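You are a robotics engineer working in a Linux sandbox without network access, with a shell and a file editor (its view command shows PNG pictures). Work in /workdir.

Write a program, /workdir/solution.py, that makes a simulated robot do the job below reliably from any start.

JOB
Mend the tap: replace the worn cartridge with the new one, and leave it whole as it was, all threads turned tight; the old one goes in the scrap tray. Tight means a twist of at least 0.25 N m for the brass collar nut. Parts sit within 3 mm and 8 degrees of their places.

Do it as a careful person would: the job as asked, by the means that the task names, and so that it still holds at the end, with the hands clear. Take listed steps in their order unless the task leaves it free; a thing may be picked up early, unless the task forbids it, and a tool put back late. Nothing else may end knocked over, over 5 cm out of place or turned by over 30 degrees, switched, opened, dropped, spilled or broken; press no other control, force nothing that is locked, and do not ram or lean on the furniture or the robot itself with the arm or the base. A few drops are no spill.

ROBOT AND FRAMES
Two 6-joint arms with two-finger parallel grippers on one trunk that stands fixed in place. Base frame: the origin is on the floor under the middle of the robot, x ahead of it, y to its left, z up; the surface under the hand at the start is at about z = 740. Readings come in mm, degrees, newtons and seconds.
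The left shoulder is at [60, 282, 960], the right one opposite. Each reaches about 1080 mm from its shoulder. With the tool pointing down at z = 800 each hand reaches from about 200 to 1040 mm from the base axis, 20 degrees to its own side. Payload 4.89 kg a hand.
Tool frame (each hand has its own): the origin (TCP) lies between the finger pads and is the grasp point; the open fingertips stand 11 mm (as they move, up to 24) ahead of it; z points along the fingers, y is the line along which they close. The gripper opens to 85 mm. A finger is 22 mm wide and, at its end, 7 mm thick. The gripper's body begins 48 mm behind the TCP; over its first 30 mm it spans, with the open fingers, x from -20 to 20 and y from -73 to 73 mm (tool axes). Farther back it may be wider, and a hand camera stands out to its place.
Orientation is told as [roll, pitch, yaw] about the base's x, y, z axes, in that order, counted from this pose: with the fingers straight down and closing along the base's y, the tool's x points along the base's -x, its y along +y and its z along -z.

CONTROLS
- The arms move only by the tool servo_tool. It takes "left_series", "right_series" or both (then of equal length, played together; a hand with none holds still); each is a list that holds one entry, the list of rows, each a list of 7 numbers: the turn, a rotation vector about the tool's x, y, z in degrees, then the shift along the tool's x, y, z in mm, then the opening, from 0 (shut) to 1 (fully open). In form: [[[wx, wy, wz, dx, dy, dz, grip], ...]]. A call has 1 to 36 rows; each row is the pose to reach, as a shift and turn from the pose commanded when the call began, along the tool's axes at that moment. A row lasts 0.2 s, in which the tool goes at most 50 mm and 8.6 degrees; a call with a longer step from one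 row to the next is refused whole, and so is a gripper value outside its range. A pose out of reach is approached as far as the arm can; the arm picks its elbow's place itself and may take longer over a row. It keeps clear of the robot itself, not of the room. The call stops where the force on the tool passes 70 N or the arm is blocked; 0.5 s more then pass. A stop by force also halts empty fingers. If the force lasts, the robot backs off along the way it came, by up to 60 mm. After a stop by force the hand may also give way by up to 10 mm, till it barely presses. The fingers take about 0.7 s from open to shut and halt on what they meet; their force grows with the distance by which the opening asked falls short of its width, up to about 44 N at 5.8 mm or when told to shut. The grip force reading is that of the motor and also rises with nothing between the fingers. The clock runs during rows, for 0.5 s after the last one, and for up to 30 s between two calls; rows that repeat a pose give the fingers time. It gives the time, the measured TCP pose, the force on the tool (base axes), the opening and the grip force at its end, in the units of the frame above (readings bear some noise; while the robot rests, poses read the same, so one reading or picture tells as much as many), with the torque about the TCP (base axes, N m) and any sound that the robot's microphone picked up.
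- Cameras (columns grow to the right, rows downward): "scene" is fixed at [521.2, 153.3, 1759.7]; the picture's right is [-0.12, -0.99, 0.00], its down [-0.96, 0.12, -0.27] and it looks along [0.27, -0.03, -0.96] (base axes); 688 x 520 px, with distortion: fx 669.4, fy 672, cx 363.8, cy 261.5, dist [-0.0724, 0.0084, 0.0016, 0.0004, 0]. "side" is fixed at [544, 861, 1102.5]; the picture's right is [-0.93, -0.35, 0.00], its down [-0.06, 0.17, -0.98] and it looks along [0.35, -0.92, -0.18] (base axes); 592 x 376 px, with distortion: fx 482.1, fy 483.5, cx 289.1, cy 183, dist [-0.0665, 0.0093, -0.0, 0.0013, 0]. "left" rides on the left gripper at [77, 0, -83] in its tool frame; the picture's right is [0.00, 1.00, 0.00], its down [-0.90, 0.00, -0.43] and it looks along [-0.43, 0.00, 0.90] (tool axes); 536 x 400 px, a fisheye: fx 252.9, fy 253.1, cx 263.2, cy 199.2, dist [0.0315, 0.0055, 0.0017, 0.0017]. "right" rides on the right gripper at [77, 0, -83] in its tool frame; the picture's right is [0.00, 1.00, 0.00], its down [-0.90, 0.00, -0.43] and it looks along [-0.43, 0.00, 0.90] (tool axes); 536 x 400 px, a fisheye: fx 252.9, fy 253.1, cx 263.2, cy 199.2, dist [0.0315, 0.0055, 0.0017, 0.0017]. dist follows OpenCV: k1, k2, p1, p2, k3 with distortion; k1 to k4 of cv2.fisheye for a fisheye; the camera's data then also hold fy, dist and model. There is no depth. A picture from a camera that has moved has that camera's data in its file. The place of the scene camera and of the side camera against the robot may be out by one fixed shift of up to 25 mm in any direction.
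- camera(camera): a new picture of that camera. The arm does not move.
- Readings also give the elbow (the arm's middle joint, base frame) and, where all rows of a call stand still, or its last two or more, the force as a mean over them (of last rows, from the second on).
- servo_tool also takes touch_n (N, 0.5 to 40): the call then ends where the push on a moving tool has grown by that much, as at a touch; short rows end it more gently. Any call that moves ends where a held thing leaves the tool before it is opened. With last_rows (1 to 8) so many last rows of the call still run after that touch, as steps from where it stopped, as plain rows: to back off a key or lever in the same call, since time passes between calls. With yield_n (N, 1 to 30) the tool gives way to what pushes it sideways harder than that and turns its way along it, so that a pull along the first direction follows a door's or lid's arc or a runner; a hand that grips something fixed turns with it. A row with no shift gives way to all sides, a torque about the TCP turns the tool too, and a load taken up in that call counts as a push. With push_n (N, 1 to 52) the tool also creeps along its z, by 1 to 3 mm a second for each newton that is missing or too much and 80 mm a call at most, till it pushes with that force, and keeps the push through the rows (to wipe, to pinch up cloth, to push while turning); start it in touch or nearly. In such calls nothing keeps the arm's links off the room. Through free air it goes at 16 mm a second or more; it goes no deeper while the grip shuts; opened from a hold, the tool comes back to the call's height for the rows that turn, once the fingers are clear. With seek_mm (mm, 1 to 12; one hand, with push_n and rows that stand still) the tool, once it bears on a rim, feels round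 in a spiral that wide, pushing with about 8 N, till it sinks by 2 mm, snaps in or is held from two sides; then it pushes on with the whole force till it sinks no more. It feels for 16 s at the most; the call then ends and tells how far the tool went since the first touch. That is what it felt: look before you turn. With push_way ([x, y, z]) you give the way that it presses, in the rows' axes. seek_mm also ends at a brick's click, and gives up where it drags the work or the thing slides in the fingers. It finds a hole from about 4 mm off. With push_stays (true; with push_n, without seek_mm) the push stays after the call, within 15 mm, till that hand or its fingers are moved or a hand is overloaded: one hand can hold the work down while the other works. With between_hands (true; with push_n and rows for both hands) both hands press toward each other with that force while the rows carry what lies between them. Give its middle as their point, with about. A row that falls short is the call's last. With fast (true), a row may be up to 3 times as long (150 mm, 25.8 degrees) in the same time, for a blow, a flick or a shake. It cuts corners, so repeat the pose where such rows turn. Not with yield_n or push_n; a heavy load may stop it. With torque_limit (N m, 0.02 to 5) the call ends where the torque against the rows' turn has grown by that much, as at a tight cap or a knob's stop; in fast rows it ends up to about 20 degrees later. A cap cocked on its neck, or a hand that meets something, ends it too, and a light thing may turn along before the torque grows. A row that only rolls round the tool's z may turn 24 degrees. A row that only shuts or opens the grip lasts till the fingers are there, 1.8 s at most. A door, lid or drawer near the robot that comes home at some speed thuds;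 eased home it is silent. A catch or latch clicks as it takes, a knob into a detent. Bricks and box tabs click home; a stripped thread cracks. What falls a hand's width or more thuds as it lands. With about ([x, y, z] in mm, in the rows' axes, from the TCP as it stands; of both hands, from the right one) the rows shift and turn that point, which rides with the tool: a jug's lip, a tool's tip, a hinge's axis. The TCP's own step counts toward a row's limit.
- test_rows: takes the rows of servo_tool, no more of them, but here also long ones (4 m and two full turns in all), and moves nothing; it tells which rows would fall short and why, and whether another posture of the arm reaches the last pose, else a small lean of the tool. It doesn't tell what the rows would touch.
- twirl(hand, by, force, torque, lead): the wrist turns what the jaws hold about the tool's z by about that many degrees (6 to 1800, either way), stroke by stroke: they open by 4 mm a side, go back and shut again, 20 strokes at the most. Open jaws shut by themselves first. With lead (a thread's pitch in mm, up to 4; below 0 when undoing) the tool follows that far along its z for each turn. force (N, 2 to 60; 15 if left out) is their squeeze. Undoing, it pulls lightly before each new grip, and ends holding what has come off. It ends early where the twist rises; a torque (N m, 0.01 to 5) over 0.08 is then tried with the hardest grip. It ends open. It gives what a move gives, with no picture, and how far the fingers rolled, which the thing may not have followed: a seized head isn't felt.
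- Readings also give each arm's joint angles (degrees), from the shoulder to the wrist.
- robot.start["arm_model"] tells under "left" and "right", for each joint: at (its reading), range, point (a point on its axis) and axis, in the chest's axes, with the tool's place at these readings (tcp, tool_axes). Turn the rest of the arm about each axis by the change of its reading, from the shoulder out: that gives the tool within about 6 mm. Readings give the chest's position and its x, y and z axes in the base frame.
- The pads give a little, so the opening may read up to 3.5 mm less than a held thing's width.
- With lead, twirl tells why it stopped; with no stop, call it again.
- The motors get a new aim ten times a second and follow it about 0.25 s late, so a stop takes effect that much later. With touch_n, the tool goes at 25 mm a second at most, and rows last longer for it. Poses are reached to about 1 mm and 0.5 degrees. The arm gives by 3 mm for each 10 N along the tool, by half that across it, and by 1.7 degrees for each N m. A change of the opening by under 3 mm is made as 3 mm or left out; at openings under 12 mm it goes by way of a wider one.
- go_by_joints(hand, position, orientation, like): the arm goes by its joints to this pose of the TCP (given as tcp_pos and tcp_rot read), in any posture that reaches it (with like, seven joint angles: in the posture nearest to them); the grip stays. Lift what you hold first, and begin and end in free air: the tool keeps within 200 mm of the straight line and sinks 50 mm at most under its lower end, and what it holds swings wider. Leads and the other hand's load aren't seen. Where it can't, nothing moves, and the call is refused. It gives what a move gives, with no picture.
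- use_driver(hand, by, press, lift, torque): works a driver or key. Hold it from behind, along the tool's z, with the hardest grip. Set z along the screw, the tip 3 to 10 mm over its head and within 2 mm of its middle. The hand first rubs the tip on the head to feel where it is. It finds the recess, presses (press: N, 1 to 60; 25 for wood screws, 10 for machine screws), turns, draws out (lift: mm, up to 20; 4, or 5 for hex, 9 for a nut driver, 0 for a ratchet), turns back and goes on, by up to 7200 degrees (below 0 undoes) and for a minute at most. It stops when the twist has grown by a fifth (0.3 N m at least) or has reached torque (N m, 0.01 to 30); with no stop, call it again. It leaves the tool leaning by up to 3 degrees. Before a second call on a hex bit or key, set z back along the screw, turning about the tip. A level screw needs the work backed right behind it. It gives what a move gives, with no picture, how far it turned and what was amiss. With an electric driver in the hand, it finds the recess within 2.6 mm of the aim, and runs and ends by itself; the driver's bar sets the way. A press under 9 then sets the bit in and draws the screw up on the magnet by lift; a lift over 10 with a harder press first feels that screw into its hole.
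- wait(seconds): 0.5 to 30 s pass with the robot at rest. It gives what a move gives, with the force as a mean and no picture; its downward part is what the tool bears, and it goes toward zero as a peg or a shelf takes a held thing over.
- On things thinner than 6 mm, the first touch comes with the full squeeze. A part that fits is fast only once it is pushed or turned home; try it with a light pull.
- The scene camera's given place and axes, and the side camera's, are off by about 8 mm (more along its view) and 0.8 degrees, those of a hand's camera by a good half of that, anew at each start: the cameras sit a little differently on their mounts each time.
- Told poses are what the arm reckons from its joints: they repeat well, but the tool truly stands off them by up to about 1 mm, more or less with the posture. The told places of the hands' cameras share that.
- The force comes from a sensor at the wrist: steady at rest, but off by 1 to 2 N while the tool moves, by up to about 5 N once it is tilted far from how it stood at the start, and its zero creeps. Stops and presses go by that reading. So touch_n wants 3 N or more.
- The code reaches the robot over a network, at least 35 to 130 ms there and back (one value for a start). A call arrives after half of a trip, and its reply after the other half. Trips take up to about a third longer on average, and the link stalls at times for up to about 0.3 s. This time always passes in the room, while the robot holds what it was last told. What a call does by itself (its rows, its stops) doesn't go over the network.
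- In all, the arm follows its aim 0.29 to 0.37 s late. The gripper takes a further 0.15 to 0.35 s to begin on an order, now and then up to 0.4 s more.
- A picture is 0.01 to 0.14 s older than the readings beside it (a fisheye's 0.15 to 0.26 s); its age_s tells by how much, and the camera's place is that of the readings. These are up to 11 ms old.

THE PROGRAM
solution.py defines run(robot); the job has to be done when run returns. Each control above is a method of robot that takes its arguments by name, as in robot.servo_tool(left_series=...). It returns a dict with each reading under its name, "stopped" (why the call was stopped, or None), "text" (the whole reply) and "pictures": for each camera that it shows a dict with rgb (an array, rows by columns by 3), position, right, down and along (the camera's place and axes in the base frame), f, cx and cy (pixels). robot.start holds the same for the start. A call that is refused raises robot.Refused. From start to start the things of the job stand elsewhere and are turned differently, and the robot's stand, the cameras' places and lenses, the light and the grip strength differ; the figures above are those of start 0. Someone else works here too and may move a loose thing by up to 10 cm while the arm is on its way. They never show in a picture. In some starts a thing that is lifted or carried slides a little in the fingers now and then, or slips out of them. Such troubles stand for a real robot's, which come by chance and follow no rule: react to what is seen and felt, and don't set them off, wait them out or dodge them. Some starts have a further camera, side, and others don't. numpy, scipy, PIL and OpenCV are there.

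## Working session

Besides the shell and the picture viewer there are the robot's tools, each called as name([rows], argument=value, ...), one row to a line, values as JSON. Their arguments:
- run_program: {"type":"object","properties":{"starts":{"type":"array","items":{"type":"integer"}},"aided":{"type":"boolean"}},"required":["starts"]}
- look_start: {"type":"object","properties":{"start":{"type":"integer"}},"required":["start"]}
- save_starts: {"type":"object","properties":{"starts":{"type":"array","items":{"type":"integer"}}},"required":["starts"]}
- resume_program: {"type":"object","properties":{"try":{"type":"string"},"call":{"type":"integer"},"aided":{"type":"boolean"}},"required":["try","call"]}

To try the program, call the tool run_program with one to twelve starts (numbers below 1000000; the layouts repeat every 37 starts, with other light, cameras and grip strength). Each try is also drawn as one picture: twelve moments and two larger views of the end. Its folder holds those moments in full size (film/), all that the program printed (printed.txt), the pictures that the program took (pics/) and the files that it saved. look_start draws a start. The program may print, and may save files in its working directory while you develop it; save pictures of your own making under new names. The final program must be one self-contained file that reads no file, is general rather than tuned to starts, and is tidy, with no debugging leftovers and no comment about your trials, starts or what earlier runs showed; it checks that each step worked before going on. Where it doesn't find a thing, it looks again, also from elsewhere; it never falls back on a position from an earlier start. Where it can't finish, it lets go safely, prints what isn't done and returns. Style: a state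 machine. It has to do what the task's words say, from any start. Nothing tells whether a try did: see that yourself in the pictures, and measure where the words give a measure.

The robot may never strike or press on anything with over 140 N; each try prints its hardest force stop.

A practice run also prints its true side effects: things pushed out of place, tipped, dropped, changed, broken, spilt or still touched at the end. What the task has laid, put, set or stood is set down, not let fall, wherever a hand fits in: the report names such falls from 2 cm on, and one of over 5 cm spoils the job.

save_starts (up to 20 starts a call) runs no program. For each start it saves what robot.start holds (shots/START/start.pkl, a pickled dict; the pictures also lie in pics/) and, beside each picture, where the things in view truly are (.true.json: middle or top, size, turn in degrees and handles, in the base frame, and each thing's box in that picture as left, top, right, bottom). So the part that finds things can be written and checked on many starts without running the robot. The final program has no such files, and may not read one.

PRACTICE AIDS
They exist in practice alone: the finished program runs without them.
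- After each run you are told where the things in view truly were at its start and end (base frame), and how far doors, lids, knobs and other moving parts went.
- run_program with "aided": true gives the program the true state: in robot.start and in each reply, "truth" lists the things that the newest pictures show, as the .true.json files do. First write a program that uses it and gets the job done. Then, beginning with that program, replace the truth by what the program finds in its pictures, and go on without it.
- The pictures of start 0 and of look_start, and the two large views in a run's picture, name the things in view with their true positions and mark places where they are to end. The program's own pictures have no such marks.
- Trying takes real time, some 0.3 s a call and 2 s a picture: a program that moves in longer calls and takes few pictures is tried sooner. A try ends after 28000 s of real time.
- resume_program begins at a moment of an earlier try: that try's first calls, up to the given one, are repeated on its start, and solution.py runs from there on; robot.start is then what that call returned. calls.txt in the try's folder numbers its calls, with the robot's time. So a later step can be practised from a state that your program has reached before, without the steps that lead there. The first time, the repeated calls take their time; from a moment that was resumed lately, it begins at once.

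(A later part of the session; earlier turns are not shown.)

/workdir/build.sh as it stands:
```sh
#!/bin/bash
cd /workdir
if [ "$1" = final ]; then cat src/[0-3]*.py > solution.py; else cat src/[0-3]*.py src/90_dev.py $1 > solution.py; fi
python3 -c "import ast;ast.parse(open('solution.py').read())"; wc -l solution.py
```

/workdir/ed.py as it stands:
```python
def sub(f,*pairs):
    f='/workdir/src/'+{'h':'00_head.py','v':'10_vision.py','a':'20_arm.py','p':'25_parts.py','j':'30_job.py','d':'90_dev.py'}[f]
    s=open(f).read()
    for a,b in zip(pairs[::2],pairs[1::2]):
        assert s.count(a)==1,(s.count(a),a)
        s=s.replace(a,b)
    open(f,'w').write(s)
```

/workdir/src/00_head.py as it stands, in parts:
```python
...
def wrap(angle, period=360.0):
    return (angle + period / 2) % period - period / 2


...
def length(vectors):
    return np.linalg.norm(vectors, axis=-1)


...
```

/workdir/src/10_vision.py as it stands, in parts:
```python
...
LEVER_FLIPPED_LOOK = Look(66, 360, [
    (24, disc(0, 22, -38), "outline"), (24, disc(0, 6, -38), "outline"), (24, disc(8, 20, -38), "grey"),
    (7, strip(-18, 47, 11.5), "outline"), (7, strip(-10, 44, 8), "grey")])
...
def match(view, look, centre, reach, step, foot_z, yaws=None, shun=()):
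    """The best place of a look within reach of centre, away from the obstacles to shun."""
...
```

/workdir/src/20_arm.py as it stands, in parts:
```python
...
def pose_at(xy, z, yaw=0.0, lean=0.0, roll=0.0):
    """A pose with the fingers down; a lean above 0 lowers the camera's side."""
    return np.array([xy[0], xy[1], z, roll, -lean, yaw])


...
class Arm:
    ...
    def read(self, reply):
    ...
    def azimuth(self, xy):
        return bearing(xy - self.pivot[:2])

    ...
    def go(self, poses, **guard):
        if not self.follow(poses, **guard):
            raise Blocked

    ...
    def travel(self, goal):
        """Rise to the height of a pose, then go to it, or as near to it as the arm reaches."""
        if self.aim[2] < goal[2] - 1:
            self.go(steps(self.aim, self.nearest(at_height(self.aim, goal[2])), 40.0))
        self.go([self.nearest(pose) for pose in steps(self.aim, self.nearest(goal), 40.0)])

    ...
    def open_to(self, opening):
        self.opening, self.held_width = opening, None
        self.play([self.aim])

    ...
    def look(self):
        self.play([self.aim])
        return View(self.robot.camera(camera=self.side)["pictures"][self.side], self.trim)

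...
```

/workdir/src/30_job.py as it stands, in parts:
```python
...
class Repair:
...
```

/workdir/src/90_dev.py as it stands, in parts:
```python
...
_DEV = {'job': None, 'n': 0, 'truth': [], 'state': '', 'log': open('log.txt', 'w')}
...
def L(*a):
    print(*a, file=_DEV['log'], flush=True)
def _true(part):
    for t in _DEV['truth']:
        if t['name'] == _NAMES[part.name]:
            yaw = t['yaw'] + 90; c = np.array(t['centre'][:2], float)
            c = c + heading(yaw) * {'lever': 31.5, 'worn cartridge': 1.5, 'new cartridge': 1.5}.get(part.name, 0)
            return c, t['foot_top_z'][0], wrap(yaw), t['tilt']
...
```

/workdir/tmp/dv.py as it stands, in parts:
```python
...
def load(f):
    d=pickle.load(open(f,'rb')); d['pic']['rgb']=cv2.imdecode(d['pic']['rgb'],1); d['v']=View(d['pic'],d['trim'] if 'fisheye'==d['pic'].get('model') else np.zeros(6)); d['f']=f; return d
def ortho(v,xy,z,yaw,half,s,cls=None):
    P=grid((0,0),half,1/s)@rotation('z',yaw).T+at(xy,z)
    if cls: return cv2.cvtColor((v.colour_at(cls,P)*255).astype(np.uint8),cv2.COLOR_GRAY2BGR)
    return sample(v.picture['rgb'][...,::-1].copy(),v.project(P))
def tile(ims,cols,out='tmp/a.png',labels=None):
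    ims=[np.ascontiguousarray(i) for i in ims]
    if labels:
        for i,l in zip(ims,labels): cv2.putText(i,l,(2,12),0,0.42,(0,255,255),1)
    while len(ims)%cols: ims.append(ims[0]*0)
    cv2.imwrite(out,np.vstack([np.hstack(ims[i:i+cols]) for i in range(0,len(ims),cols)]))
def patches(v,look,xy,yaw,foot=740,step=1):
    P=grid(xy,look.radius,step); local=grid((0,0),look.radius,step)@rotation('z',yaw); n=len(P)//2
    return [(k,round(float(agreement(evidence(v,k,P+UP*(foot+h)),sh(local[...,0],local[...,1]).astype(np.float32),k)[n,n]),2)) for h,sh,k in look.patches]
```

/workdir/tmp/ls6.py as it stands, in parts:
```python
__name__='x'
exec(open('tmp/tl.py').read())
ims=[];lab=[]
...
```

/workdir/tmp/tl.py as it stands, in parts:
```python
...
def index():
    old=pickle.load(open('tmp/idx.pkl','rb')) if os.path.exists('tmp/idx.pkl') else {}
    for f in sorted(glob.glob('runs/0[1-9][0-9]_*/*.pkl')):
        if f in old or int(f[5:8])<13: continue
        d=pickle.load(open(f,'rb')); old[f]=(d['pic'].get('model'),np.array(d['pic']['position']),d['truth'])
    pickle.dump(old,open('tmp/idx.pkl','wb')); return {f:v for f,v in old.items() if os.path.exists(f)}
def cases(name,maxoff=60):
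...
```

run_program(starts=[12,13,34,21], aided=true)

```text
start 12: the program ran to its end; ended at 455 s after 202 calls; force stops 0; side effects: none; picture: runs/024_start12/film.png
truly, at the start (base frame, mm): new cartridge middle [714.0, 40.0, 775.0], turned 1.0 degrees; chrome dome cover middle [886.0, 82.0, 844.0], turned -92.0 degrees; chrome tap lever middle [855.0, 83.0, 875.0], turned -92.0 degrees; scrap tray inside top [794.0, -200.0, 744.0], turned 178.0 degrees; scrap tray middle [794.0, -200.0, 751.0], turned 178.0 degrees
truly, at the end (base frame, mm): new cartridge middle [714.0, 40.0, 775.0], turned 1.0 degrees; red stop ring middle [886.0, 82.0, 849.0], turned -92.0 degrees; chrome dome cover middle [886.0, 82.0, 844.0], turned -92.0 degrees; chrome tap lever middle [540.0, -97.0, 751.0], turned -42.0 degrees; worn cartridge middle [885.0, 82.0, 841.0], turned -92.0 degrees; scrap tray inside top [794.0, -200.0, 744.0], turned 178.0 degrees

start 13: the program ran to its end; ended at 540 s after 254 calls; force stops 0; side effects: mixer lever is still touched; picture: runs/024_start13/film.png
truly, at the start (base frame, mm): new cartridge middle [737.0, 114.0, 775.0], turned 66.0 degrees; chrome dome cover middle [723.0, 278.0, 844.0], turned -85.0 degrees; chrome tap lever middle [692.0, 276.0, 875.0], turned -85.0 degrees; scrap tray inside top [652.0, -77.0, 744.0], turned -57.0 degrees; scrap tray middle [652.0, -77.0, 751.0], turned -57.0 degrees
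truly, at the end (base frame, mm): new cartridge middle [737.0, 114.0, 775.0], turned 66.0 degrees; red stop ring middle [723.0, 278.0, 849.0], turned -85.0 degrees; chrome dome cover middle [723.0, 278.0, 844.0], turned -85.0 degrees; chrome tap lever middle [385.0, 477.0, 1070.0], turned 179.0 degrees; worn cartridge middle [722.0, 278.0, 841.0], turned -85.0 degrees; scrap tray inside top [652.0, -77.0, 744.0], turned -57.0 degrees

start 34: the program crashed; ended at 72 s after 42 calls; force stops 0; side effects: none; picture: runs/024_start34/film.png
truly, at the start (base frame, mm): new cartridge middle [766.0, -232.0, 775.0], turned 123.0 degrees; chrome dome cover middle [748.0, -73.0, 844.0], turned -102.0 degrees; chrome tap lever middle [717.0, -67.0, 875.0], turned -102.0 degrees; scrap tray inside top [642.0, -359.0, 744.0], turned -73.0 degrees; scrap tray middle [642.0, -359.0, 751.0], turned -73.0 degrees
truly, at the end (base frame, mm): new cartridge middle [766.0, -232.0, 775.0], turned 123.0 degrees; red stop ring middle [748.0, -73.0, 849.0], turned -102.0 degrees; chrome dome cover middle [748.0, -73.0, 844.0], turned -102.0 degrees; chrome tap lever middle [514.0, 201.0, 754.0], turned -128.0 degrees; worn cartridge middle [747.0, -73.0, 841.0], turned -102.0 degrees; scrap tray inside top [642.0, -359.0, 744.0], turned -73.0 degrees
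Traceback (most recent call last):
  File "solution.py", line 1420, in run
    knock(((0,19,60),),27,-38,180); a=job.arm; sg=1 if kind=='side+' else -1; a.opening=0
    ~~~~~^^^^^^^^^^^^^^^^^^^^^^^^^
  File "solution.py", line 1417, in knock
    part.lie=Lie(up.look,up.height,width,up.hold,turns=turns); job.stand_up(); part.lie=up
                                                               ~~~~~~~~~~~~^^
  File "solution.py", line 1381, in wrapped
    r = f(s, *a, **k)
  File "solution.py", line 906, in stand_up
    self.approach(start, 30)
    ~~~~~~~~~~~~~^^^^^^^^^^^
  File "solution.py", line 1202, in approach
    arm.travel(at_height(entry, TRAVEL_Z))
    ~~~~~~~~~~^^^^^^^^^^^^^^^^^^^^^^^^^^^^
  File "solution.py", line 526, in travel
    self.go([self.nearest(pose) for pose in steps(self.aim, self.nearest(goal), 40.0)])
    ~~~~~~~^^^^^^^^^^^^^^^^^^^^^^^^^^^^^^^^^^^^^^^^^^^^^^^^^^^^^^^^^^^^^^^^^^^^^^^^^^^^
  File "solution.py", line 503, in go
    raise Blocked
<run_path>.Blocked

During handling of the above exception, another exception occurred:

Traceback (most recent call last):
  File "solution.py", line 1425, in run
    tell('EXC '+repr(e))
    ~~~~^^^^^^^^^^^^^^^^
  File "solution.py", line 1399, in tell
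    def tell(w): tr=_true(job.part); L('EXP',job.part.name.split()[0],w,tr and ('tilt',tr[3],'foot',tr[1]),'lie',job.part.lies.index(job.part.lie),_DEV['n'])
                                                                                                                 ~~~~~~~~~~~~~~~~~~~^^^^^^^^^^^^^^
ValueError: Lie(look=Look(radius=22, period=360, patches=[(23, <function disc.<locals>.<lambda> at 0x7f8b33fdf6a0>, 'red dot'), (23, <function disc.<locals>.<lambda> at 0x7f8b33fdf740>, 'blue dot'), (23, <function disc.<locals>.<lambda> at 0x7f8b33fdf7e0>, 'plain'), (23, <function disc.<locals>.<lambda> at 0x7f8b33fdf880>, 'plain'), (23, <function disc.<locals>.<lambda> at 0x7f8b33fdf920>, 'plain')], gain=1.0), height=23, width=27, hold=25, twists=(-180, -170, -160, -150, -140, -130, -120, -110, -100, -90, -80, -70, -60, -50, -40, -30, -20, -10, 0, 10, 20, 30, 40, 50, 60, 70, 80, 90, 100, 110, 120, 130, 140, 150, 160, 170), turns=((0, 19, 60),), spine=(0, 0), swing=((-52, 0), (38, 0)), stance=90.0) is not in list

start 21: the program ran to its end; ended at 703 s after 306 calls; force stops 0; side effects: mixer lever is still touched; picture: runs/024_start21/film.png
truly, at the start (base frame, mm): new cartridge middle [816.0, -49.0, 775.0], turned -12.0 degrees; chrome dome cover middle [820.0, 68.0, 844.0], turned -98.0 degrees; chrome tap lever middle [788.0, 72.0, 875.0], turned -98.0 degrees; scrap tray inside top [700.0, -164.0, 744.0], turned 96.0 degrees; scrap tray middle [700.0, -164.0, 751.0], turned 96.0 degrees
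truly, at the end (base frame, mm): new cartridge middle [816.0, -49.0, 775.0], turned -12.0 degrees; red stop ring middle [820.0, 68.0, 849.0], turned -98.0 degrees; chrome dome cover middle [820.0, 68.0, 844.0], turned -98.0 degrees; chrome tap lever middle [385.0, 477.0, 1069.0], turned -178.0 degrees; worn cartridge middle [818.0, 68.0, 841.0], turned -98.0 degrees; scrap tray inside top [700.0, -164.0, 744.0], turned 96.0 degrees
```

```bash
cd /workdir && for s in 12 13 34 21; do echo $s; grep EXP runs/024_start$s/log.txt | cut -c10-90; done
```

```text
12
 side+ ('tilt', 90, 'foot', 730.0) lie 0 62
 found PICK_UP ('tilt', 90, 'foot', 730.0) lie 2 69
 found STAND_UP ('tilt', 90, 'foot', 730.0) lie 2 87
 found PICK_UP ('tilt', 0, 'foot', 740.0) lie 0 106
 flip ('tilt', 177, 'foot', 734.0) lie 0 142
 EXC Stuck('the lever is not to be found') ('tilt', 177, 'foot', 734.0) lie 0 200
13
 side+ ('tilt', 90, 'foot', 730.0) lie 0 61
 found PICK_UP ('tilt', 90, 'foot', 730.0) lie 2 68
 found STAND_UP ('tilt', 90, 'foot', 730.0) lie 2 86
 found PICK_UP ('tilt', 0, 'foot', 740.0) lie 0 105
 flip ('tilt', 0, 'foot', 740.0) lie 0 127
 found PICK_UP ('tilt', 0, 'foot', 740.0) lie 0 147
 side- ('tilt', 90, 'foot', 730.0) lie 0 182
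 found PICK_UP ('tilt', 90, 'foot', 730.0) lie 3 241
 EXC Blocked() ('tilt', 91, 'foot', 815.0) lie 3 252
34
21
 side+ ('tilt', 90, 'foot', 730.0) lie 0 61
 found PICK_UP ('tilt', 90, 'foot', 730.0) lie 2 71
 found STAND_UP ('tilt', 90, 'foot', 730.0) lie 2 89
 found PICK_UP ('tilt', 0, 'foot', 740.0) lie 0 108
 flip ('tilt', 177, 'foot', 734.0) lie 0 144
 found PICK_UP ('tilt', 177, 'foot', 734.0) lie 1 148
 found STAND_UP ('tilt', 177, 'foot', 734.0) lie 1 167
 found PICK_UP ('tilt', 90, 'foot', 730.0) lie 3 189
 found STAND_UP ('tilt', 90, 'foot', 730.0) lie 3 207
 found PICK_UP ('tilt', 0, 'foot', 740.0) lie 0 226
 side- ('tilt', 90, 'foot', 730.0) lie 0 261
 found PICK_UP ('tilt', 90, 'foot', 730.0) lie 3 294
 EXC Blocked() ('tilt', 91, 'foot', 815.0) lie 3 304
```

```bash
cd /workdir && ./ln 024_start34 39 42 "xxx" | cut -c1-110; echo; ./ln 024_start13 249 253 "spot\|PIC" | cut -c1-140; grep bare_spot runs/024_start13/log.txt | tail -1; echo; ./ln 024_start21 302 305 "spot\|PIC"| cut -c1-110;  grep bare_spot runs/024_start21/log.txt | tail -1; ./ln 024_start21 171 186 "spot\|PIC"| cut -c1-140; echo; ./ln 024_start12 142 152 | cut -c1-140; grep -A14 "side- " runs/024_start13/log.txt | grep spot | cut -c1-150
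```

```text
 39 open_to<set_down [538.5 181.3 765.5] [ 0.1 0. -38.4] F [0 0 0] w 64.0 | x0.1 y0.4 h25.5 yaw0 tilt0 foot740
 40 set_down [538.4 180.8 800.1] [ 0.1 0. -38.4] F [0 0 0] w 64.0 | x-0.2 y0.9 h60.1 yaw0 tilt0 foot740 
== STAND_UP lever
 41 travel<approach [538.2 181.2 925.9] [ 0.2 0. -38.4] F [ 0 0 -1] w 47.3 | x0.2 y0.7 h185.9 yaw0 tilt0 foot7
 42 travel<approach [469.7 226.5 926. ] [ 0.1 40.6 101.5] F [1 0 1] w 47.3 | x-57.8 y-58.8 h186.0 yaw-140 tilt

249 open_to<grip [647.8 544.7 769.4] [-0.2 0. 20.9] F [0 0 0] w 10.4 | x4.7 y-35.3 h39.4 yaw-91 tilt91 foot730 
 way_out [0. 0.]
250 rise<pick_up [647.6 544.4 784.8] [-0.2 0. 20.9] F [ 0 0 -1] w 10.4 | x5.0 y-35.1 h39.8 yaw-91 tilt91 foot745 
== LAY_DOWN lever
251 carry<lay_down [717.2 602.5 854.8] [ -0.1 0.1 -148.5] F [ 0 -1 -1] w 10.4 | x5.1 y-36.5 h39.8 yaw-90 tilt91 foot815 
252 carry<lay_down [717.9 601.3 854.5] [ -0.1 0.1 -148.4] F [ 0 -1 -1] w 10.4 | x4.7 y-36.6 h39.5 yaw-91 tilt91 foot815 
EXP lever EXC Blocked() ('tilt', 91, 'foot', 815.0) lie 3 252
253 travel<park [ 717.7 601.5 1080.8] [ -0.1 0. -148.4] F [ 1 0 -2] w 10.4 | x4.6 y-36.3 h39.8 yaw-91 tilt91 foot1041 
      bare_spot [723.32 608.08]

302 open_to<grip [739.3 378.1 770. ] [ 0.1 0. -31.5] F [0 1 0] w 10.9 | x6.0 y-35.8 h40.0 yaw-88 tilt90 foot73
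 way_out [0. 0.]
303 rise<pick_up [738.9 378. 784.7] [ 0.1 0.1 -31.5] F [ 0 1 -2] w 10.9 | x5.4 y-36.0 h40.7 yaw-88 tilt91 foot
== LAY_DOWN lever
304 carry<lay_down [811.4 394.7 855.2] [ -0.1 0.1 -166.9] F [ 0 1 -2] w 10.9 | x3.5 y-35.7 h40.2 yaw-90 tilt91
EXP lever EXC Blocked() ('tilt', 91, 'foot', 815.0) lie 3 304
305 travel<park [ 812.2 394.9 1079. ] [ -0.1 0. -166.8] F [ 0 1 -2] w 10.9 | x4.2 y-35.7 h40.0 yaw-90 tilt91 f
      bare_spot [819.24 397.76]
171 approach<stand_up [823.4 361.9 782.6] [ 0. 52.2 -88.5] F [3 0 1] w 47.3 | x-10.7 y-3.7 h48.6 yaw-2 tilt177 foot734 
172 stand_up<right [822.5 385.5 764.9] [ 0. 52.2 -88.5] F [3 0 1] w 47.3 | x12.9 y-3.4 h30.9 yaw-2 tilt177 foot734 
173 open_to<grip [822.5 385.3 765. ] [ 0. 52.2 -88.5] F [3 0 1] w 26.8 | x12.8 y-0.8 h31.0 yaw-2 tilt177 foot734 
174 rise<stand_up [822.7 385.4 776.2] [ 0. 52.1 -88.5] F [ 4 0 -1] w 26.8 | x12.9 y-1.0 h31.2 yaw-2 tilt177 foot745 
175 stand_up<right [822. 407.4 825.1] [ 0. -38.1 -88.5] F [ 0 -1 0] w 26.8 | x44.9 y0.9 h73.1 yaw0 tilt86 foot752 
176 feel_down<stand_up [822. 407. 812.5] [ 0. -38. -88.5] F [0 0 2] w 26.8 | x45.5 y0.9 h72.5 yaw0 tilt87 foot740 TOUCH 
177 open_to<stand_up [822. 407. 812.5] [ 0. -38. -88.5] F [ 0 -1 1] w 30.7 | x11.5 y96.0 h82.5 yaw152 tilt90 foot730 
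178 stand_up<right [823.3 376.4 810.2] [ -0.1 52. -88.6] F [4 1 0] w 30.7 | x-19.3 y95.5 h80.2 yaw152 tilt90 foot730 
179 stand_up<right [823.2 376.5 809.9] [ -0.1 52. -88.6] F [4 0 0] w 30.7 | x-19.2 y95.6 h79.9 yaw152 tilt90 foot730 
180 open_to<grip [823.2 376.5 809.9] [ -0.1 52. -88.6] F [4 0 0] w 0.0 | x-19.2 y95.6 h79.9 yaw152 tilt90 foot730 
181 open_to<stand_up [823.2 376.5 809.9] [ -0.1 52. -88.6] F [4 0 0] w 47.6 | x-19.2 y95.6 h79.9 yaw152 tilt90 foot730 
182 stand_up<right [824.3 321. 852.5] [ 0. 52. -88.5] F [4 0 0] w 47.6 | x-74.6 y96.0 h122.5 yaw152 tilt90 foot730 
== FIND lever
183 travel<look_from_above [823.9 321.9 925.9] [ -0.1 51.9 -88.6] F [4 0 0] w 47.6 | x-73.8 y96.2 h195.9 yaw152 tilt90 foot730 
184 travel<look_from_above [898.6 396.4 925.7] [-0.1 0. -1.6] F [0 1 0] w 47.6 | x19.6 y2.2 h195.7 yaw65 tilt90 foot730 
185 look<look_from_above [898.4 395.5 926.1] [ 0.1 0. -1.6] F [0 1 0] w 47.6 | x19.8 y3.1 h196.1 yaw65 tilt90 foot730 

142 stand_up<knock [579.8 -53.2 825.6] [ 0. -38.1 -132.9] F [ 0 0 -2] w 46.8 | x27.7 y0.2 h91.6 yaw-179 tilt177 foot734 
EXP lever flip ('tilt', 177, 'foot', 734.0) lie 0 142
== FIND lever
 spot ['LEVER_LOOK'] (xy=([572.12, -71.29]), yaw=(24.0), score=0.18)
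 spot ['LEVER_FLIPPED_LOOK'] (xy=([ 422.78, -101.49]), yaw=(33.0), score=0.29)
 spot [] (xy=([434.52, -88.09]), yaw=(-144.0), score=0.27)
 spot [] (xy=([ 424.92, -125.89]), yaw=(177.0), score=0.25)
 spot ['LEVER_LOOK'] (xy=([575.93, -61.39]), yaw=(168.0), score=0.28)
 spot ['LEVER_FLIPPED_LOOK'] (xy=([ 392.81, -117.24]), yaw=(24.0), score=0.30)
 spot [] (xy=([413.73, -92.99]), yaw=(-147.0), score=0.36)
 spot [] (xy=([ 449.13, -104.79]), yaw=(-99.0), score=0.17)
      spot ['LEVER_LOOK'] Sighting(xy=array([687.7 , 553.52]), yaw=np.float64(-124.5), score=0.22042527794837952)
      spot ['LEVER_FLIPPED_LOOK'] Sighting(xy=array([673.36, 548.01]), yaw=np.float64(-156.0), score=0.12485853582620621)
      spot [] Sighting(xy=array([875.3 , 539.12]), yaw=np.float64(88.5), score=0.22718869149684906)
      spot [] Sighting(xy=array([871.5 , 502.12]), yaw=np.float64(-94.5), score=0.511337161064148)
```

```bash
cd /workdir && cat > tmp/ls7.py <<'E'
__name__='x'
exec(open('tmp/tl.py').read())
ims=[];lab=[]
for f,t,off in cases('lever',50):
    if t['tilt']<135: continue
    d=load(f); c=np.array(t['centre'][:2]); lk=LEVER_FLIPPED_LOOK
    s=match(d['v'],lk,c,9,1,740,t['yaw']+90+np.r_[-3,0,3,177,180,183])
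    print(f[5:20],round(s.score,2),int(length(s.xy-c)),[a for _,a in patches(d['v'],lk,s.xy,s.yaw)])
    im=np.ascontiguousarray(ortho(d['v'],s.xy,755,s.yaw,66,2.2))
    ims.append(im[75:215]); lab.append(f[5:20])
tile(ims,4,labels=lab)
E
python3 tmp/ls7.py
```

```text
015_start13/037 0.95 6 [1.02, 1.32, 0.97, 0.89, 0.74]
015_start15/037 0.88 6 [1.1, 1.27, 0.98, 0.71, 0.69]
015_start16/037 0.89 5 [0.9, 1.21, 0.99, 0.87, 0.75]
015_start17/037 0.78 6 [0.88, 1.23, 0.7, 0.71, 0.88]
015_start2/038_ 0.57 4 [0.66, 0.84, 0.91, 0.36, 0.99]
015_start23/037 0.93 5 [1.0, 1.23, 0.99, 0.89, 0.75]
015_start4/038_ 0.98 6 [0.94, 1.29, 0.99, 0.81, 0.96]
017_start12/058 0.27 6 [0.54, 0.04, 0.97, 1.08, 0.93]
017_start12/120 0.66 7 [0.52, 0.91, 0.9, 0.86, 0.78]
017_start12/143 0.09 9 [0.08, 0.26, 0.5, 0.08, 0.93]
017_start12/228 0.12 4 [0.12, 0.31, 0.4, 0.12, 0.96]
017_start12/418 0.11 9 [0.09, 0.27, 0.45, 0.13, 0.95]
017_start13/057 1.05 5 [0.99, 1.32, 1.0, 0.94, 0.94]
018_start20/254 0.69 5 [0.64, 1.0, 0.85, 0.91, 0.67]
021_start12/095 0.11 10 [0.15, 0.25, 0.32, 0.14, 0.84]
021_start12/159 0.73 5 [0.94, 0.95, 0.72, 0.71, 0.86]
021_start13/094 1.07 5 [0.97, 1.33, 0.99, 1.01, 0.96]
021_start13/215 0.73 7 [1.11, 0.93, 0.61, 0.74, 0.83]
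021_start13/398 0.89 7 [1.0, 1.14, 0.89, 0.75, 0.94]
021_start13/509 0.76 6 [1.06, 0.98, 0.58, 0.86, 0.83]
021_start13/527 0.86 7 [1.05, 1.26, 0.76, 0.78, 0.82]
021_start21/098 0.99 6 [0.99, 1.3, 1.0, 0.86, 0.87]
021_start21/143 0.56 6 [1.02, 0.54, 0.51, 0.67, 0.95]
021_start21/394 0.8 6 [0.92, 1.06, 0.66, 0.78, 0.97]
021_start21/420 0.59 7 [0.92, 0.72, 0.47, 0.65, 0.99]
021_start34/313 0.8 4 [1.0, 0.94, 0.65, 0.88, 0.95]
021_start34/389 0.75 5 [0.98, 0.82, 0.63, 0.84, 0.96]
021_start34/465 0.97 5 [1.02, 1.2, 0.83, 0.96, 0.93]
022_start13/326 0.9 7 [1.01, 1.19, 0.99, 0.82, 0.76]
022_start13/344 0.87 6 [1.0, 1.32, 0.76, 0.79, 0.82]
024_start12/191 0.11 8 [0.12, 0.2, 0.51, 0.11, 0.97]
024_start21/148 1.02 5 [1.03, 1.33, 1.0, 0.93, 0.85]
024_start21/167 0.75 6 [0.95, 0.99, 0.65, 0.71, 0.96]
```

View /workdir/tmp/a.png

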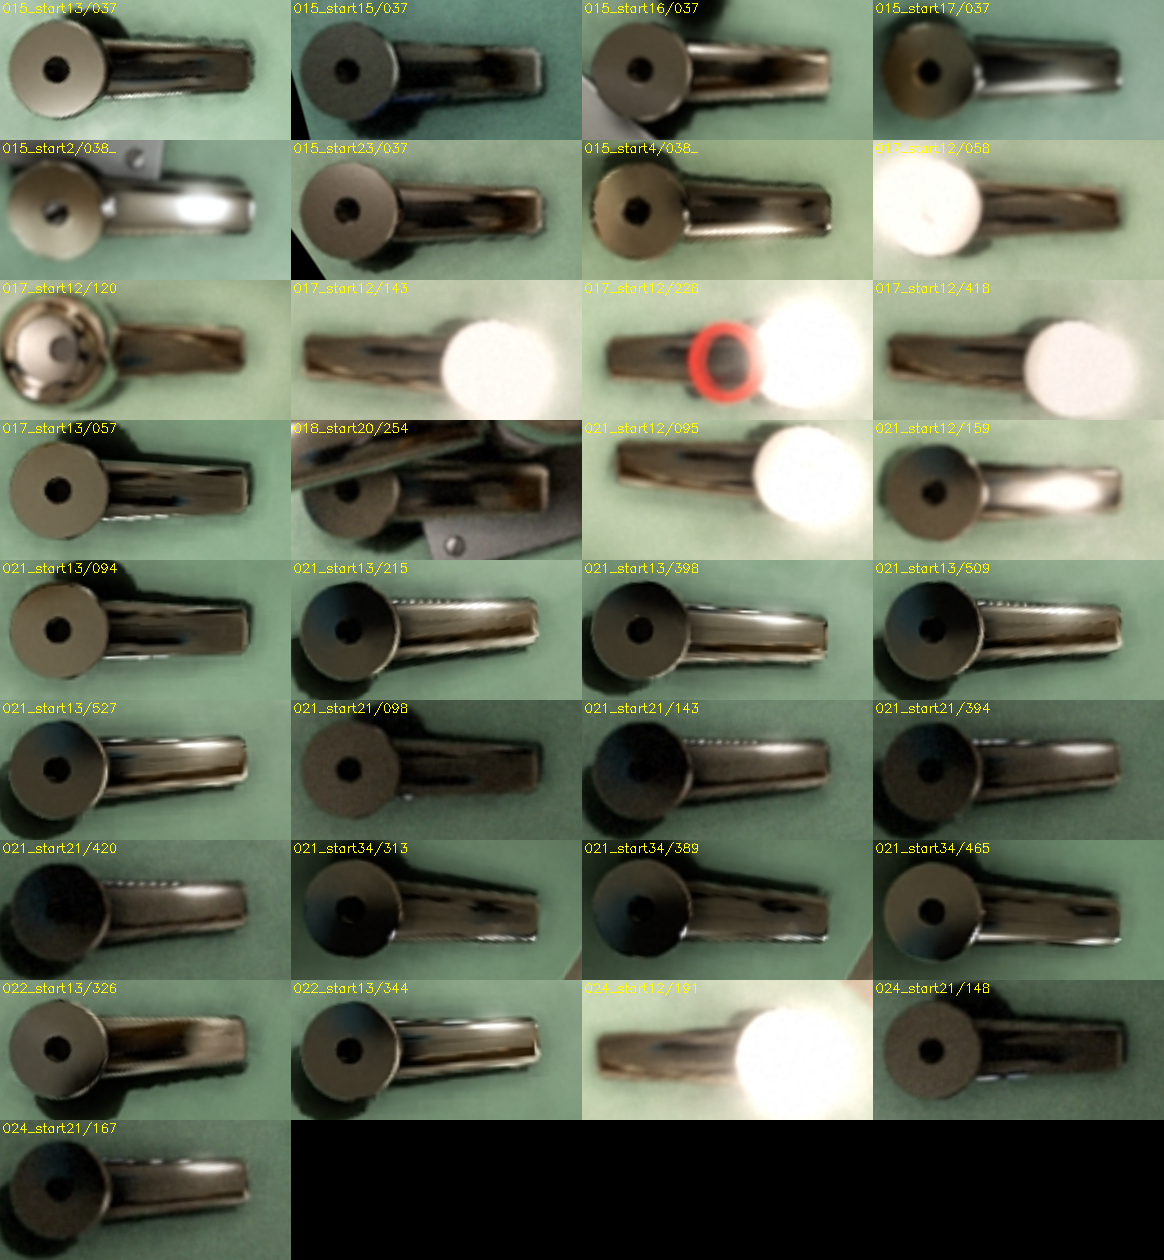

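```bash
cd /workdir && python3 - <<'E'
from ed import sub
sub('a','''        self.trim = np.zeros(6)
''','''        self.rest = self.pivot + [320, 60 * self.mirror, 120]
        self.trim = np.zeros(6)
''','self.travel(pose_at(self.pivot[:2] + [320, 60 * self.mirror], self.pivot[2] + 120))','self.travel(np.r_[self.rest, np.zeros(3)])')
sub('p','stance=0)','stance=25)',"# its yaw for those turns, less the arm's azimuth, at which the hand swings sideways","# how far it has to lie across the arm for the hand to swing sideways")
sub('j','yaw = arm.azimuth(xy) - part.lie.stance * arm.mirror','yaw = self.turning_yaw(xy)',
'abs(wrap(part.yaw - arm.azimuth(part.xy) - lie.stance, 180)) < 25','abs(wrap(part.yaw - self.turning_yaw(part.xy), lie.look.period)) < 25',
'''        """The same pose with the yaw at which the wrist is least wound."""
        ahead = self.arm.azimuth(pose[:2])
        return np.r_[pose[:5], ahead + wrap(pose[5] - ahead)]
''','''        """The same pose, as nearly as the wrist allows, with the yaw at which that is least wound."""
        ahead = self.arm.azimuth(pose[:2])
        return np.r_[pose[:5], ahead + np.clip(wrap(pose[5] - ahead), -168, 168)]

    def turning_yaw(self, xy):
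        return self.arm.azimuth(xy) - self.arm.mirror * self.part.lie.stance
''','''np.maximum(away - 940 + room_wanted, 0)
''','''np.maximum(away - 940 + room_wanted, 0)
            other_hand = arm.rest[:2] * [1, -1]
            cost += 20 * np.maximum(3 * room_wanted - length(xy - other_hand), 0)
''','''        arm.opening = lie.width + 20
        swing''','''        self.turning_spot = None
        self.taken_spots.append((part.xy, -100))
        arm.opening = lie.width + 20
        swing''',
'''        yield from sorted(unknown, key=lambda xy: length(xy - self.part.xy))[:6]
''','''        hints = sorted(unknown, key=lambda xy: length(xy - self.part.xy))
        yield from hints[:6]
''','''        yield self.tray.xy
''','''        yield self.tray.xy
        yield from (xy + [0, side] for xy in [self.part.xy] + hints[:2] for side in (-100, 100))
''',"where it was, where the bench has changed, and round the tap.","where it was, where the bench has changed, round the tap, and past glare.")
E
cat > exp14.py <<'E'
# injected drops during carry: start number's last digits choose part/moment via tap-independent hash of light
_DROP = {}
_carry = Repair.carry
def _dropping_carry(s, goal):
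    key = (s.part.name.split()[0], s.goal.name)
    if key in _DROP and s.part.lie is s.part.upright:
        share = _DROP.pop(key); arm = s.arm; go = arm.go
        def cut(poses, **g):
            arm.go = go; n = max(1, int(len(poses) * share)); go(poses[:n])
            L('EXP DROP', key, 'from tap', int(length(arm.pose[:2] - s.tap.xy)), 'z', arm.pose[2])
            w = arm.held_width; arm.open_to(w + 6); arm.opening = 0; arm.held_width = w; go(poses[n:n + 1] or [arm.aim])
        arm.go = cut
    return _carry(s, goal)
Repair.carry = _dropping_carry
_find = Repair.find
def _telling(s):
    try: return _find(s)
    finally:
        tr = _true(s.part); L('EXP found', s.part.name.split()[0], tr and ('tilt', tr[3], 'foot', tr[1], 'off', int(length(tr[0] - s.part.xy))), 'lie', s.part.lies.index(s.part.lie), _DEV['n'])
Repair.find = _telling
_run = run
def run(robot):
    global DEV_MAX; DEV_MAX = 800
    rng = np.random.default_rng(int(robot.start['pictures']['scene']['rgb'].sum()))
    keys = [(p, g) for p in ('lever', 'dome', 'stop', 'collar') for g in ('BENCH', 'TAP')] + [('worn', 'TRAY'), ('new', 'TAP')]
    for k in rng.permutation(10)[:2]: _DROP[keys[k]] = rng.uniform(0.1, 0.9)
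    L('EXP', _DROP); _run(robot)
E
./build.sh exp14.py
```

```text
1433 solution.py
```

run_program(starts=[1,2,4,5,7,8,9,10,30,42,14,15], aided=true)

```text
start 1: the program ran to its end; ended at 1494 s after 663 calls; force stops 1, the hardest at 70 N; side effects: none; picture: runs/025_start1/film.png
truly, at the start (base frame, mm): new cartridge middle [736.0, -120.0, 775.0], turned -109.0 degrees; chrome dome cover middle [777.0, 50.0, 844.0], turned -98.0 degrees; chrome tap lever middle [746.0, 55.0, 875.0], turned -98.0 degrees; scrap tray inside top [606.0, -44.0, 744.0], turned -55.0 degrees; scrap tray middle [606.0, -44.0, 751.0], turned -55.0 degrees
truly, at the end (base frame, mm): new cartridge middle [776.0, 50.0, 841.0], turned -99.0 degrees; red stop ring middle [777.0, 50.0, 849.0], turned -98.0 degrees; brass collar nut middle [777.0, 50.0, 837.0], turned 13.0 degrees; chrome dome cover middle [708.0, 530.0, 756.0], turned 61.0 degrees; chrome tap lever middle [686.0, 230.0, 754.0], turned -98.0 degrees; worn cartridge middle [609.0, -42.0, 779.0], turned -130.0 degrees; scrap tray inside top [606.0, -44.0, 744.0], turned -55.0 degrees
The dome cover slipped out of the fingers.
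The dome cover slipped out of the fingers.
Cannot go on: the dome cover will not go on the tap.
Not done: dome cover to be put on the tap.
Not done: lever to be put on the tap.
real 1920

start 2: the program ran to its end; ended at 1334 s after 646 calls; force stops 0; side effects: none; picture: runs/025_start2/film.png
truly, at the start (base frame, mm): new cartridge middle [588.0, -63.0, 775.0], turned 8.0 degrees; chrome dome cover middle [756.0, 66.0, 844.0], turned -101.0 degrees; chrome tap lever middle [725.0, 72.0, 875.0], turned -101.0 degrees; scrap tray inside top [718.0, -126.0, 744.0], turned 17.0 degrees; scrap tray middle [718.0, -126.0, 751.0], turned 17.0 degrees
truly, at the end (base frame, mm): new cartridge middle [755.0, 66.0, 841.0], turned -101.0 degrees; red stop ring middle [756.0, 66.0, 849.0], turned -100.0 degrees; brass collar nut middle [756.0, 66.0, 837.0], turned 7.0 degrees; chrome dome cover middle [755.0, 395.0, 756.0], turned 26.0 degrees; chrome tap lever middle [540.0, 71.0, 754.0], turned -101.0 degrees; worn cartridge middle [719.0, -122.0, 779.0], turned -129.0 degrees; scrap tray inside top [718.0, -126.0, 744.0], turned 17.0 degrees
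The dome cover slipped out of the fingers.
The collar nut slipped out of the fingers.
Cannot go on: the dome cover will not go on the tap.
Not done: dome cover to be put on the tap.
Not done: lever to be put on the tap.
real 1805

start 4: the program ran to its end; ended at 815 s after 367 calls; force stops 0; side effects: none; picture: runs/025_start4/film.png
truly, at the start (base frame, mm): new cartridge middle [751.0, 117.0, 775.0], turned 65.0 degrees; chrome dome cover middle [792.0, 288.0, 844.0], turned -83.0 degrees; chrome tap lever middle [761.0, 284.0, 875.0], turned -83.0 degrees; scrap tray inside top [889.0, -52.0, 744.0], turned -106.0 degrees
truly, at the end (base frame, mm): new cartridge middle [791.0, 288.0, 841.0], turned -82.0 degrees; red stop ring middle [792.0, 288.0, 849.0], turned -82.0 degrees; chrome dome cover middle [792.0, 288.0, 844.0], turned -83.0 degrees; chrome tap lever middle [761.0, 286.0, 875.0], turned -86.0 degrees; worn cartridge middle [875.0, -43.0, 779.0], turned -118.0 degrees; scrap tray inside top [889.0, -52.0, 744.0], turned -106.0 degrees
The new cartridge slipped out of the fingers.
The stop ring slipped out of the fingers.
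The lever slipped out of the fingers.
The tap is mended.
real 1173

start 5: the program ran to its end; ended at 1061 s after 461 calls; force stops 0; side effects: none; picture: runs/025_start5/film.png
truly, at the start (base frame, mm): new cartridge middle [904.0, 245.0, 775.0], turned -138.0 degrees; chrome dome cover middle [800.0, 219.0, 844.0], turned -77.0 degrees; chrome tap lever middle [769.0, 213.0, 875.0], turned -77.0 degrees; scrap tray inside top [788.0, -39.0, 744.0], turned 132.0 degrees
truly, at the end (base frame, mm): new cartridge middle [799.0, 219.0, 841.0], turned -78.0 degrees; chrome dome cover middle [800.0, 219.0, 844.0], turned -77.0 degrees; chrome tap lever middle [769.0, 212.0, 875.0], turned -77.0 degrees; worn cartridge middle [787.0, -38.0, 779.0], turned -122.0 degrees; scrap tray inside top [788.0, -39.0, 744.0], turned 132.0 degrees
The stop ring slipped out of the fingers.
The collar nut slipped out of the fingers.
The lever slipped out of the fingers.
The lever slipped out of the fingers.
The lever slipped out of the fingers.
The tap is mended.
real 1417

start 7: the program ran to its end; ended at 950 s after 423 calls; force stops 0; side effects: none; picture: runs/025_start7/film.png
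truly, at the start (base frame, mm): new cartridge middle [865.0, -118.0, 775.0], turned -168.0 degrees; chrome dome cover middle [830.0, 110.0, 844.0], turned -97.0 degrees; chrome tap lever middle [799.0, 114.0, 875.0], turned -97.0 degrees; scrap tray inside top [713.0, -222.0, 744.0], turned -106.0 degrees; scrap tray middle [713.0, -222.0, 751.0], turned -106.0 degrees
truly, at the end (base frame, mm): new cartridge middle [829.0, 110.0, 841.0], turned -97.0 degrees; chrome dome cover middle [830.0, 110.0, 844.0], turned -104.0 degrees; chrome tap lever middle [799.0, 114.0, 875.0], turned -97.0 degrees; worn cartridge middle [709.0, -219.0, 779.0], turned -135.0 degrees; scrap tray inside top [709.0, -222.0, 744.0], turned -109.0 degrees
The lever slipped out of the fingers.
The dome cover slipped out of the fingers.
The tap is mended.
real 1320

start 8: the program ran to its end; ended at 919 s after 426 calls; force stops 0; side effects: none; picture: runs/025_start8/film.png
truly, at the start (base frame, mm): new cartridge middle [511.0, 259.0, 775.0], turned -56.0 degrees; chrome dome cover middle [683.0, 330.0, 844.0], turned -79.0 degrees; chrome tap lever middle [652.0, 324.0, 875.0], turned -79.0 degrees; scrap tray inside top [737.0, 3.0, 744.0], turned -55.0 degrees; scrap tray middle [737.0, 3.0, 751.0], turned -55.0 degrees
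truly, at the end (base frame, mm): new cartridge middle [682.0, 330.0, 841.0], turned -80.0 degrees; chrome dome cover middle [683.0, 330.0, 844.0], turned -79.0 degrees; chrome tap lever middle [651.0, 325.0, 875.0], turned -81.0 degrees; worn cartridge middle [738.0, 4.0, 779.0], turned -121.0 degrees; scrap tray inside top [737.0, 3.0, 744.0], turned -55.0 degrees
The lever slipped out of the fingers.
The stop ring slipped out of the fingers.
The new cartridge slipped out of the fingers.
The tap is mended.
real 1266

start 9: the program ran to its end; ended at 1173 s after 530 calls; force stops 0; side effects: none; picture: runs/025_start9/film.png
truly, at the start (base frame, mm): new cartridge middle [792.0, -103.0, 775.0], turned -144.0 degrees; chrome dome cover middle [786.0, 111.0, 844.0], turned -91.0 degrees; chrome tap lever middle [755.0, 111.0, 875.0], turned -91.0 degrees; scrap tray inside top [740.0, -254.0, 744.0], turned -103.0 degrees; scrap tray middle [740.0, -254.0, 751.0], turned -103.0 degrees
truly, at the end (base frame, mm): new cartridge middle [785.0, 111.0, 841.0], turned -93.0 degrees; chrome dome cover middle [786.0, 111.0, 844.0], turned -91.0 degrees; chrome tap lever middle [755.0, 111.0, 875.0], turned -91.0 degrees; worn cartridge middle [731.0, -239.0, 779.0], turned 143.0 degrees; scrap tray inside top [740.0, -254.0, 744.0], turned -103.0 degrees
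The lever slipped out of the fingers.
The collar nut slipped out of the fingers.
The worn cartridge slipped out of the fingers.
The new cartridge slipped out of the fingers.
The lever slipped out of the fingers.
The lever slipped out of the fingers.
The lever slipped out of the fingers.
The tap is mended.
real 1601

start 10: the program ran to its end; ended at 952 s after 432 calls; force stops 0; side effects: none; picture: runs/025_start10/film.png
truly, at the start (base frame, mm): new cartridge middle [608.0, -71.0, 775.0], turned 94.0 degrees; chrome dome cover middle [736.0, 117.0, 844.0], turned -90.0 degrees; chrome tap lever middle [705.0, 117.0, 875.0], turned -90.0 degrees; scrap tray inside top [809.0, -215.0, 744.0], turned -118.0 degrees
truly, at the end (base frame, mm): new cartridge middle [735.0, 116.0, 841.0], turned -90.0 degrees; red stop ring middle [736.0, 116.0, 849.0], turned -30.0 degrees; chrome dome cover middle [736.0, 117.0, 844.0], turned -90.0 degrees; chrome tap lever middle [705.0, 117.0, 875.0], turned -91.0 degrees; worn cartridge middle [796.0, -198.0, 779.0], turned -129.0 degrees; scrap tray inside top [809.0, -215.0, 744.0], turned -118.0 degrees
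The lever slipped out of the fingers.
The stop ring slipped out of the fingers.
The new cartridge slipped out of the fingers.
The stop ring slipped out of the fingers.
The lever slipped out of the fingers.
The tap is mended.
real 1293

start 30: the program ran to its end; ended at 735 s after 338 calls; force stops 0; side effects: none; picture: runs/025_start30/film.png
truly, at the start (base frame, mm): new cartridge middle [552.0, -5.0, 775.0], turned 47.0 degrees; chrome dome cover middle [772.0, 108.0, 844.0], turned -93.0 degrees; chrome tap lever middle [740.0, 110.0, 875.0], turned -93.0 degrees; scrap tray inside top [758.0, -92.0, 744.0], turned -83.0 degrees
truly, at the end (base frame, mm): new cartridge middle [771.0, 108.0, 841.0], turned -95.0 degrees; chrome dome cover middle [772.0, 108.0, 844.0], turned -94.0 degrees; chrome tap lever middle [741.0, 111.0, 875.0], turned -95.0 degrees; worn cartridge middle [759.0, -89.0, 779.0], turned -126.0 degrees; scrap tray inside top [758.0, -92.0, 744.0], turned -83.0 degrees
The stop ring slipped out of the fingers.
The collar nut slipped out of the fingers.
The tap is mended.
real 1070

start 42: the program ran to its end; ended at 771 s after 348 calls; force stops 0; side effects: none; picture: runs/025_start42/film.png
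truly, at the start (base frame, mm): new cartridge middle [904.0, 245.0, 775.0], turned -138.0 degrees; chrome dome cover middle [800.0, 219.0, 844.0], turned -77.0 degrees; chrome tap lever middle [769.0, 212.0, 875.0], turned -77.0 degrees; scrap tray inside top [788.0, -40.0, 744.0], turned 132.0 degrees
truly, at the end (base frame, mm): new cartridge middle [799.0, 219.0, 841.0], turned -79.0 degrees; chrome dome cover middle [800.0, 219.0, 844.0], turned -77.0 degrees; chrome tap lever middle [769.0, 213.0, 875.0], turned -79.0 degrees; worn cartridge middle [791.0, -38.0, 779.0], turned -122.0 degrees; scrap tray inside top [788.0, -40.0, 744.0], turned 132.0 degrees
The collar nut slipped out of the fingers.
The collar nut slipped out of the fingers.
The tap is mended.
real 1094

start 14: the program ran to its end; ended at 875 s after 395 calls; force stops 1, the hardest at 73 N; side effects: none; picture: runs/025_start14/film.png
truly, at the start (base frame, mm): new cartridge middle [889.0, -335.0, 775.0], turned -114.0 degrees; chrome dome cover middle [877.0, -142.0, 844.0], turned -104.0 degrees; chrome tap lever middle [847.0, -134.0, 875.0], turned -104.0 degrees; scrap tray inside top [705.0, -223.0, 744.0], turned 110.0 degrees
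truly, at the end (base frame, mm): new cartridge middle [876.0, -141.0, 841.0], turned -104.0 degrees; chrome dome cover middle [877.0, -142.0, 844.0], turned -104.0 degrees; chrome tap lever middle [847.0, -133.0, 875.0], turned -105.0 degrees; worn cartridge middle [705.0, -223.0, 779.0], turned -73.0 degrees; scrap tray inside top [705.0, -223.0, 744.0], turned 110.0 degrees
The collar nut slipped out of the fingers.
The dome cover slipped out of the fingers.
The tap is mended.
real 1273

start 15: the program ran to its end; ended at 748 s after 341 calls; force stops 0; side effects: none; picture: runs/025_start15/film.png
truly, at the start (base frame, mm): new cartridge middle [773.0, 236.0, 775.0], turned 121.0 degrees; chrome dome cover middle [880.0, 144.0, 844.0], turned -92.0 degrees; chrome tap lever middle [849.0, 145.0, 875.0], turned -92.0 degrees; scrap tray inside top [821.0, -112.0, 744.0], turned -69.0 degrees
truly, at the end (base frame, mm): new cartridge middle [879.0, 143.0, 841.0], turned -94.0 degrees; chrome dome cover middle [880.0, 144.0, 844.0], turned -91.0 degrees; chrome tap lever middle [850.0, 145.0, 875.0], turned -94.0 degrees; worn cartridge middle [807.0, -99.0, 779.0], turned -124.0 degrees; scrap tray inside top [821.0, -112.0, 744.0], turned -69.0 degrees
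The stop ring slipped out of the fingers.
The dome cover slipped out of the fingers.
The tap is mended.
real 1083
```

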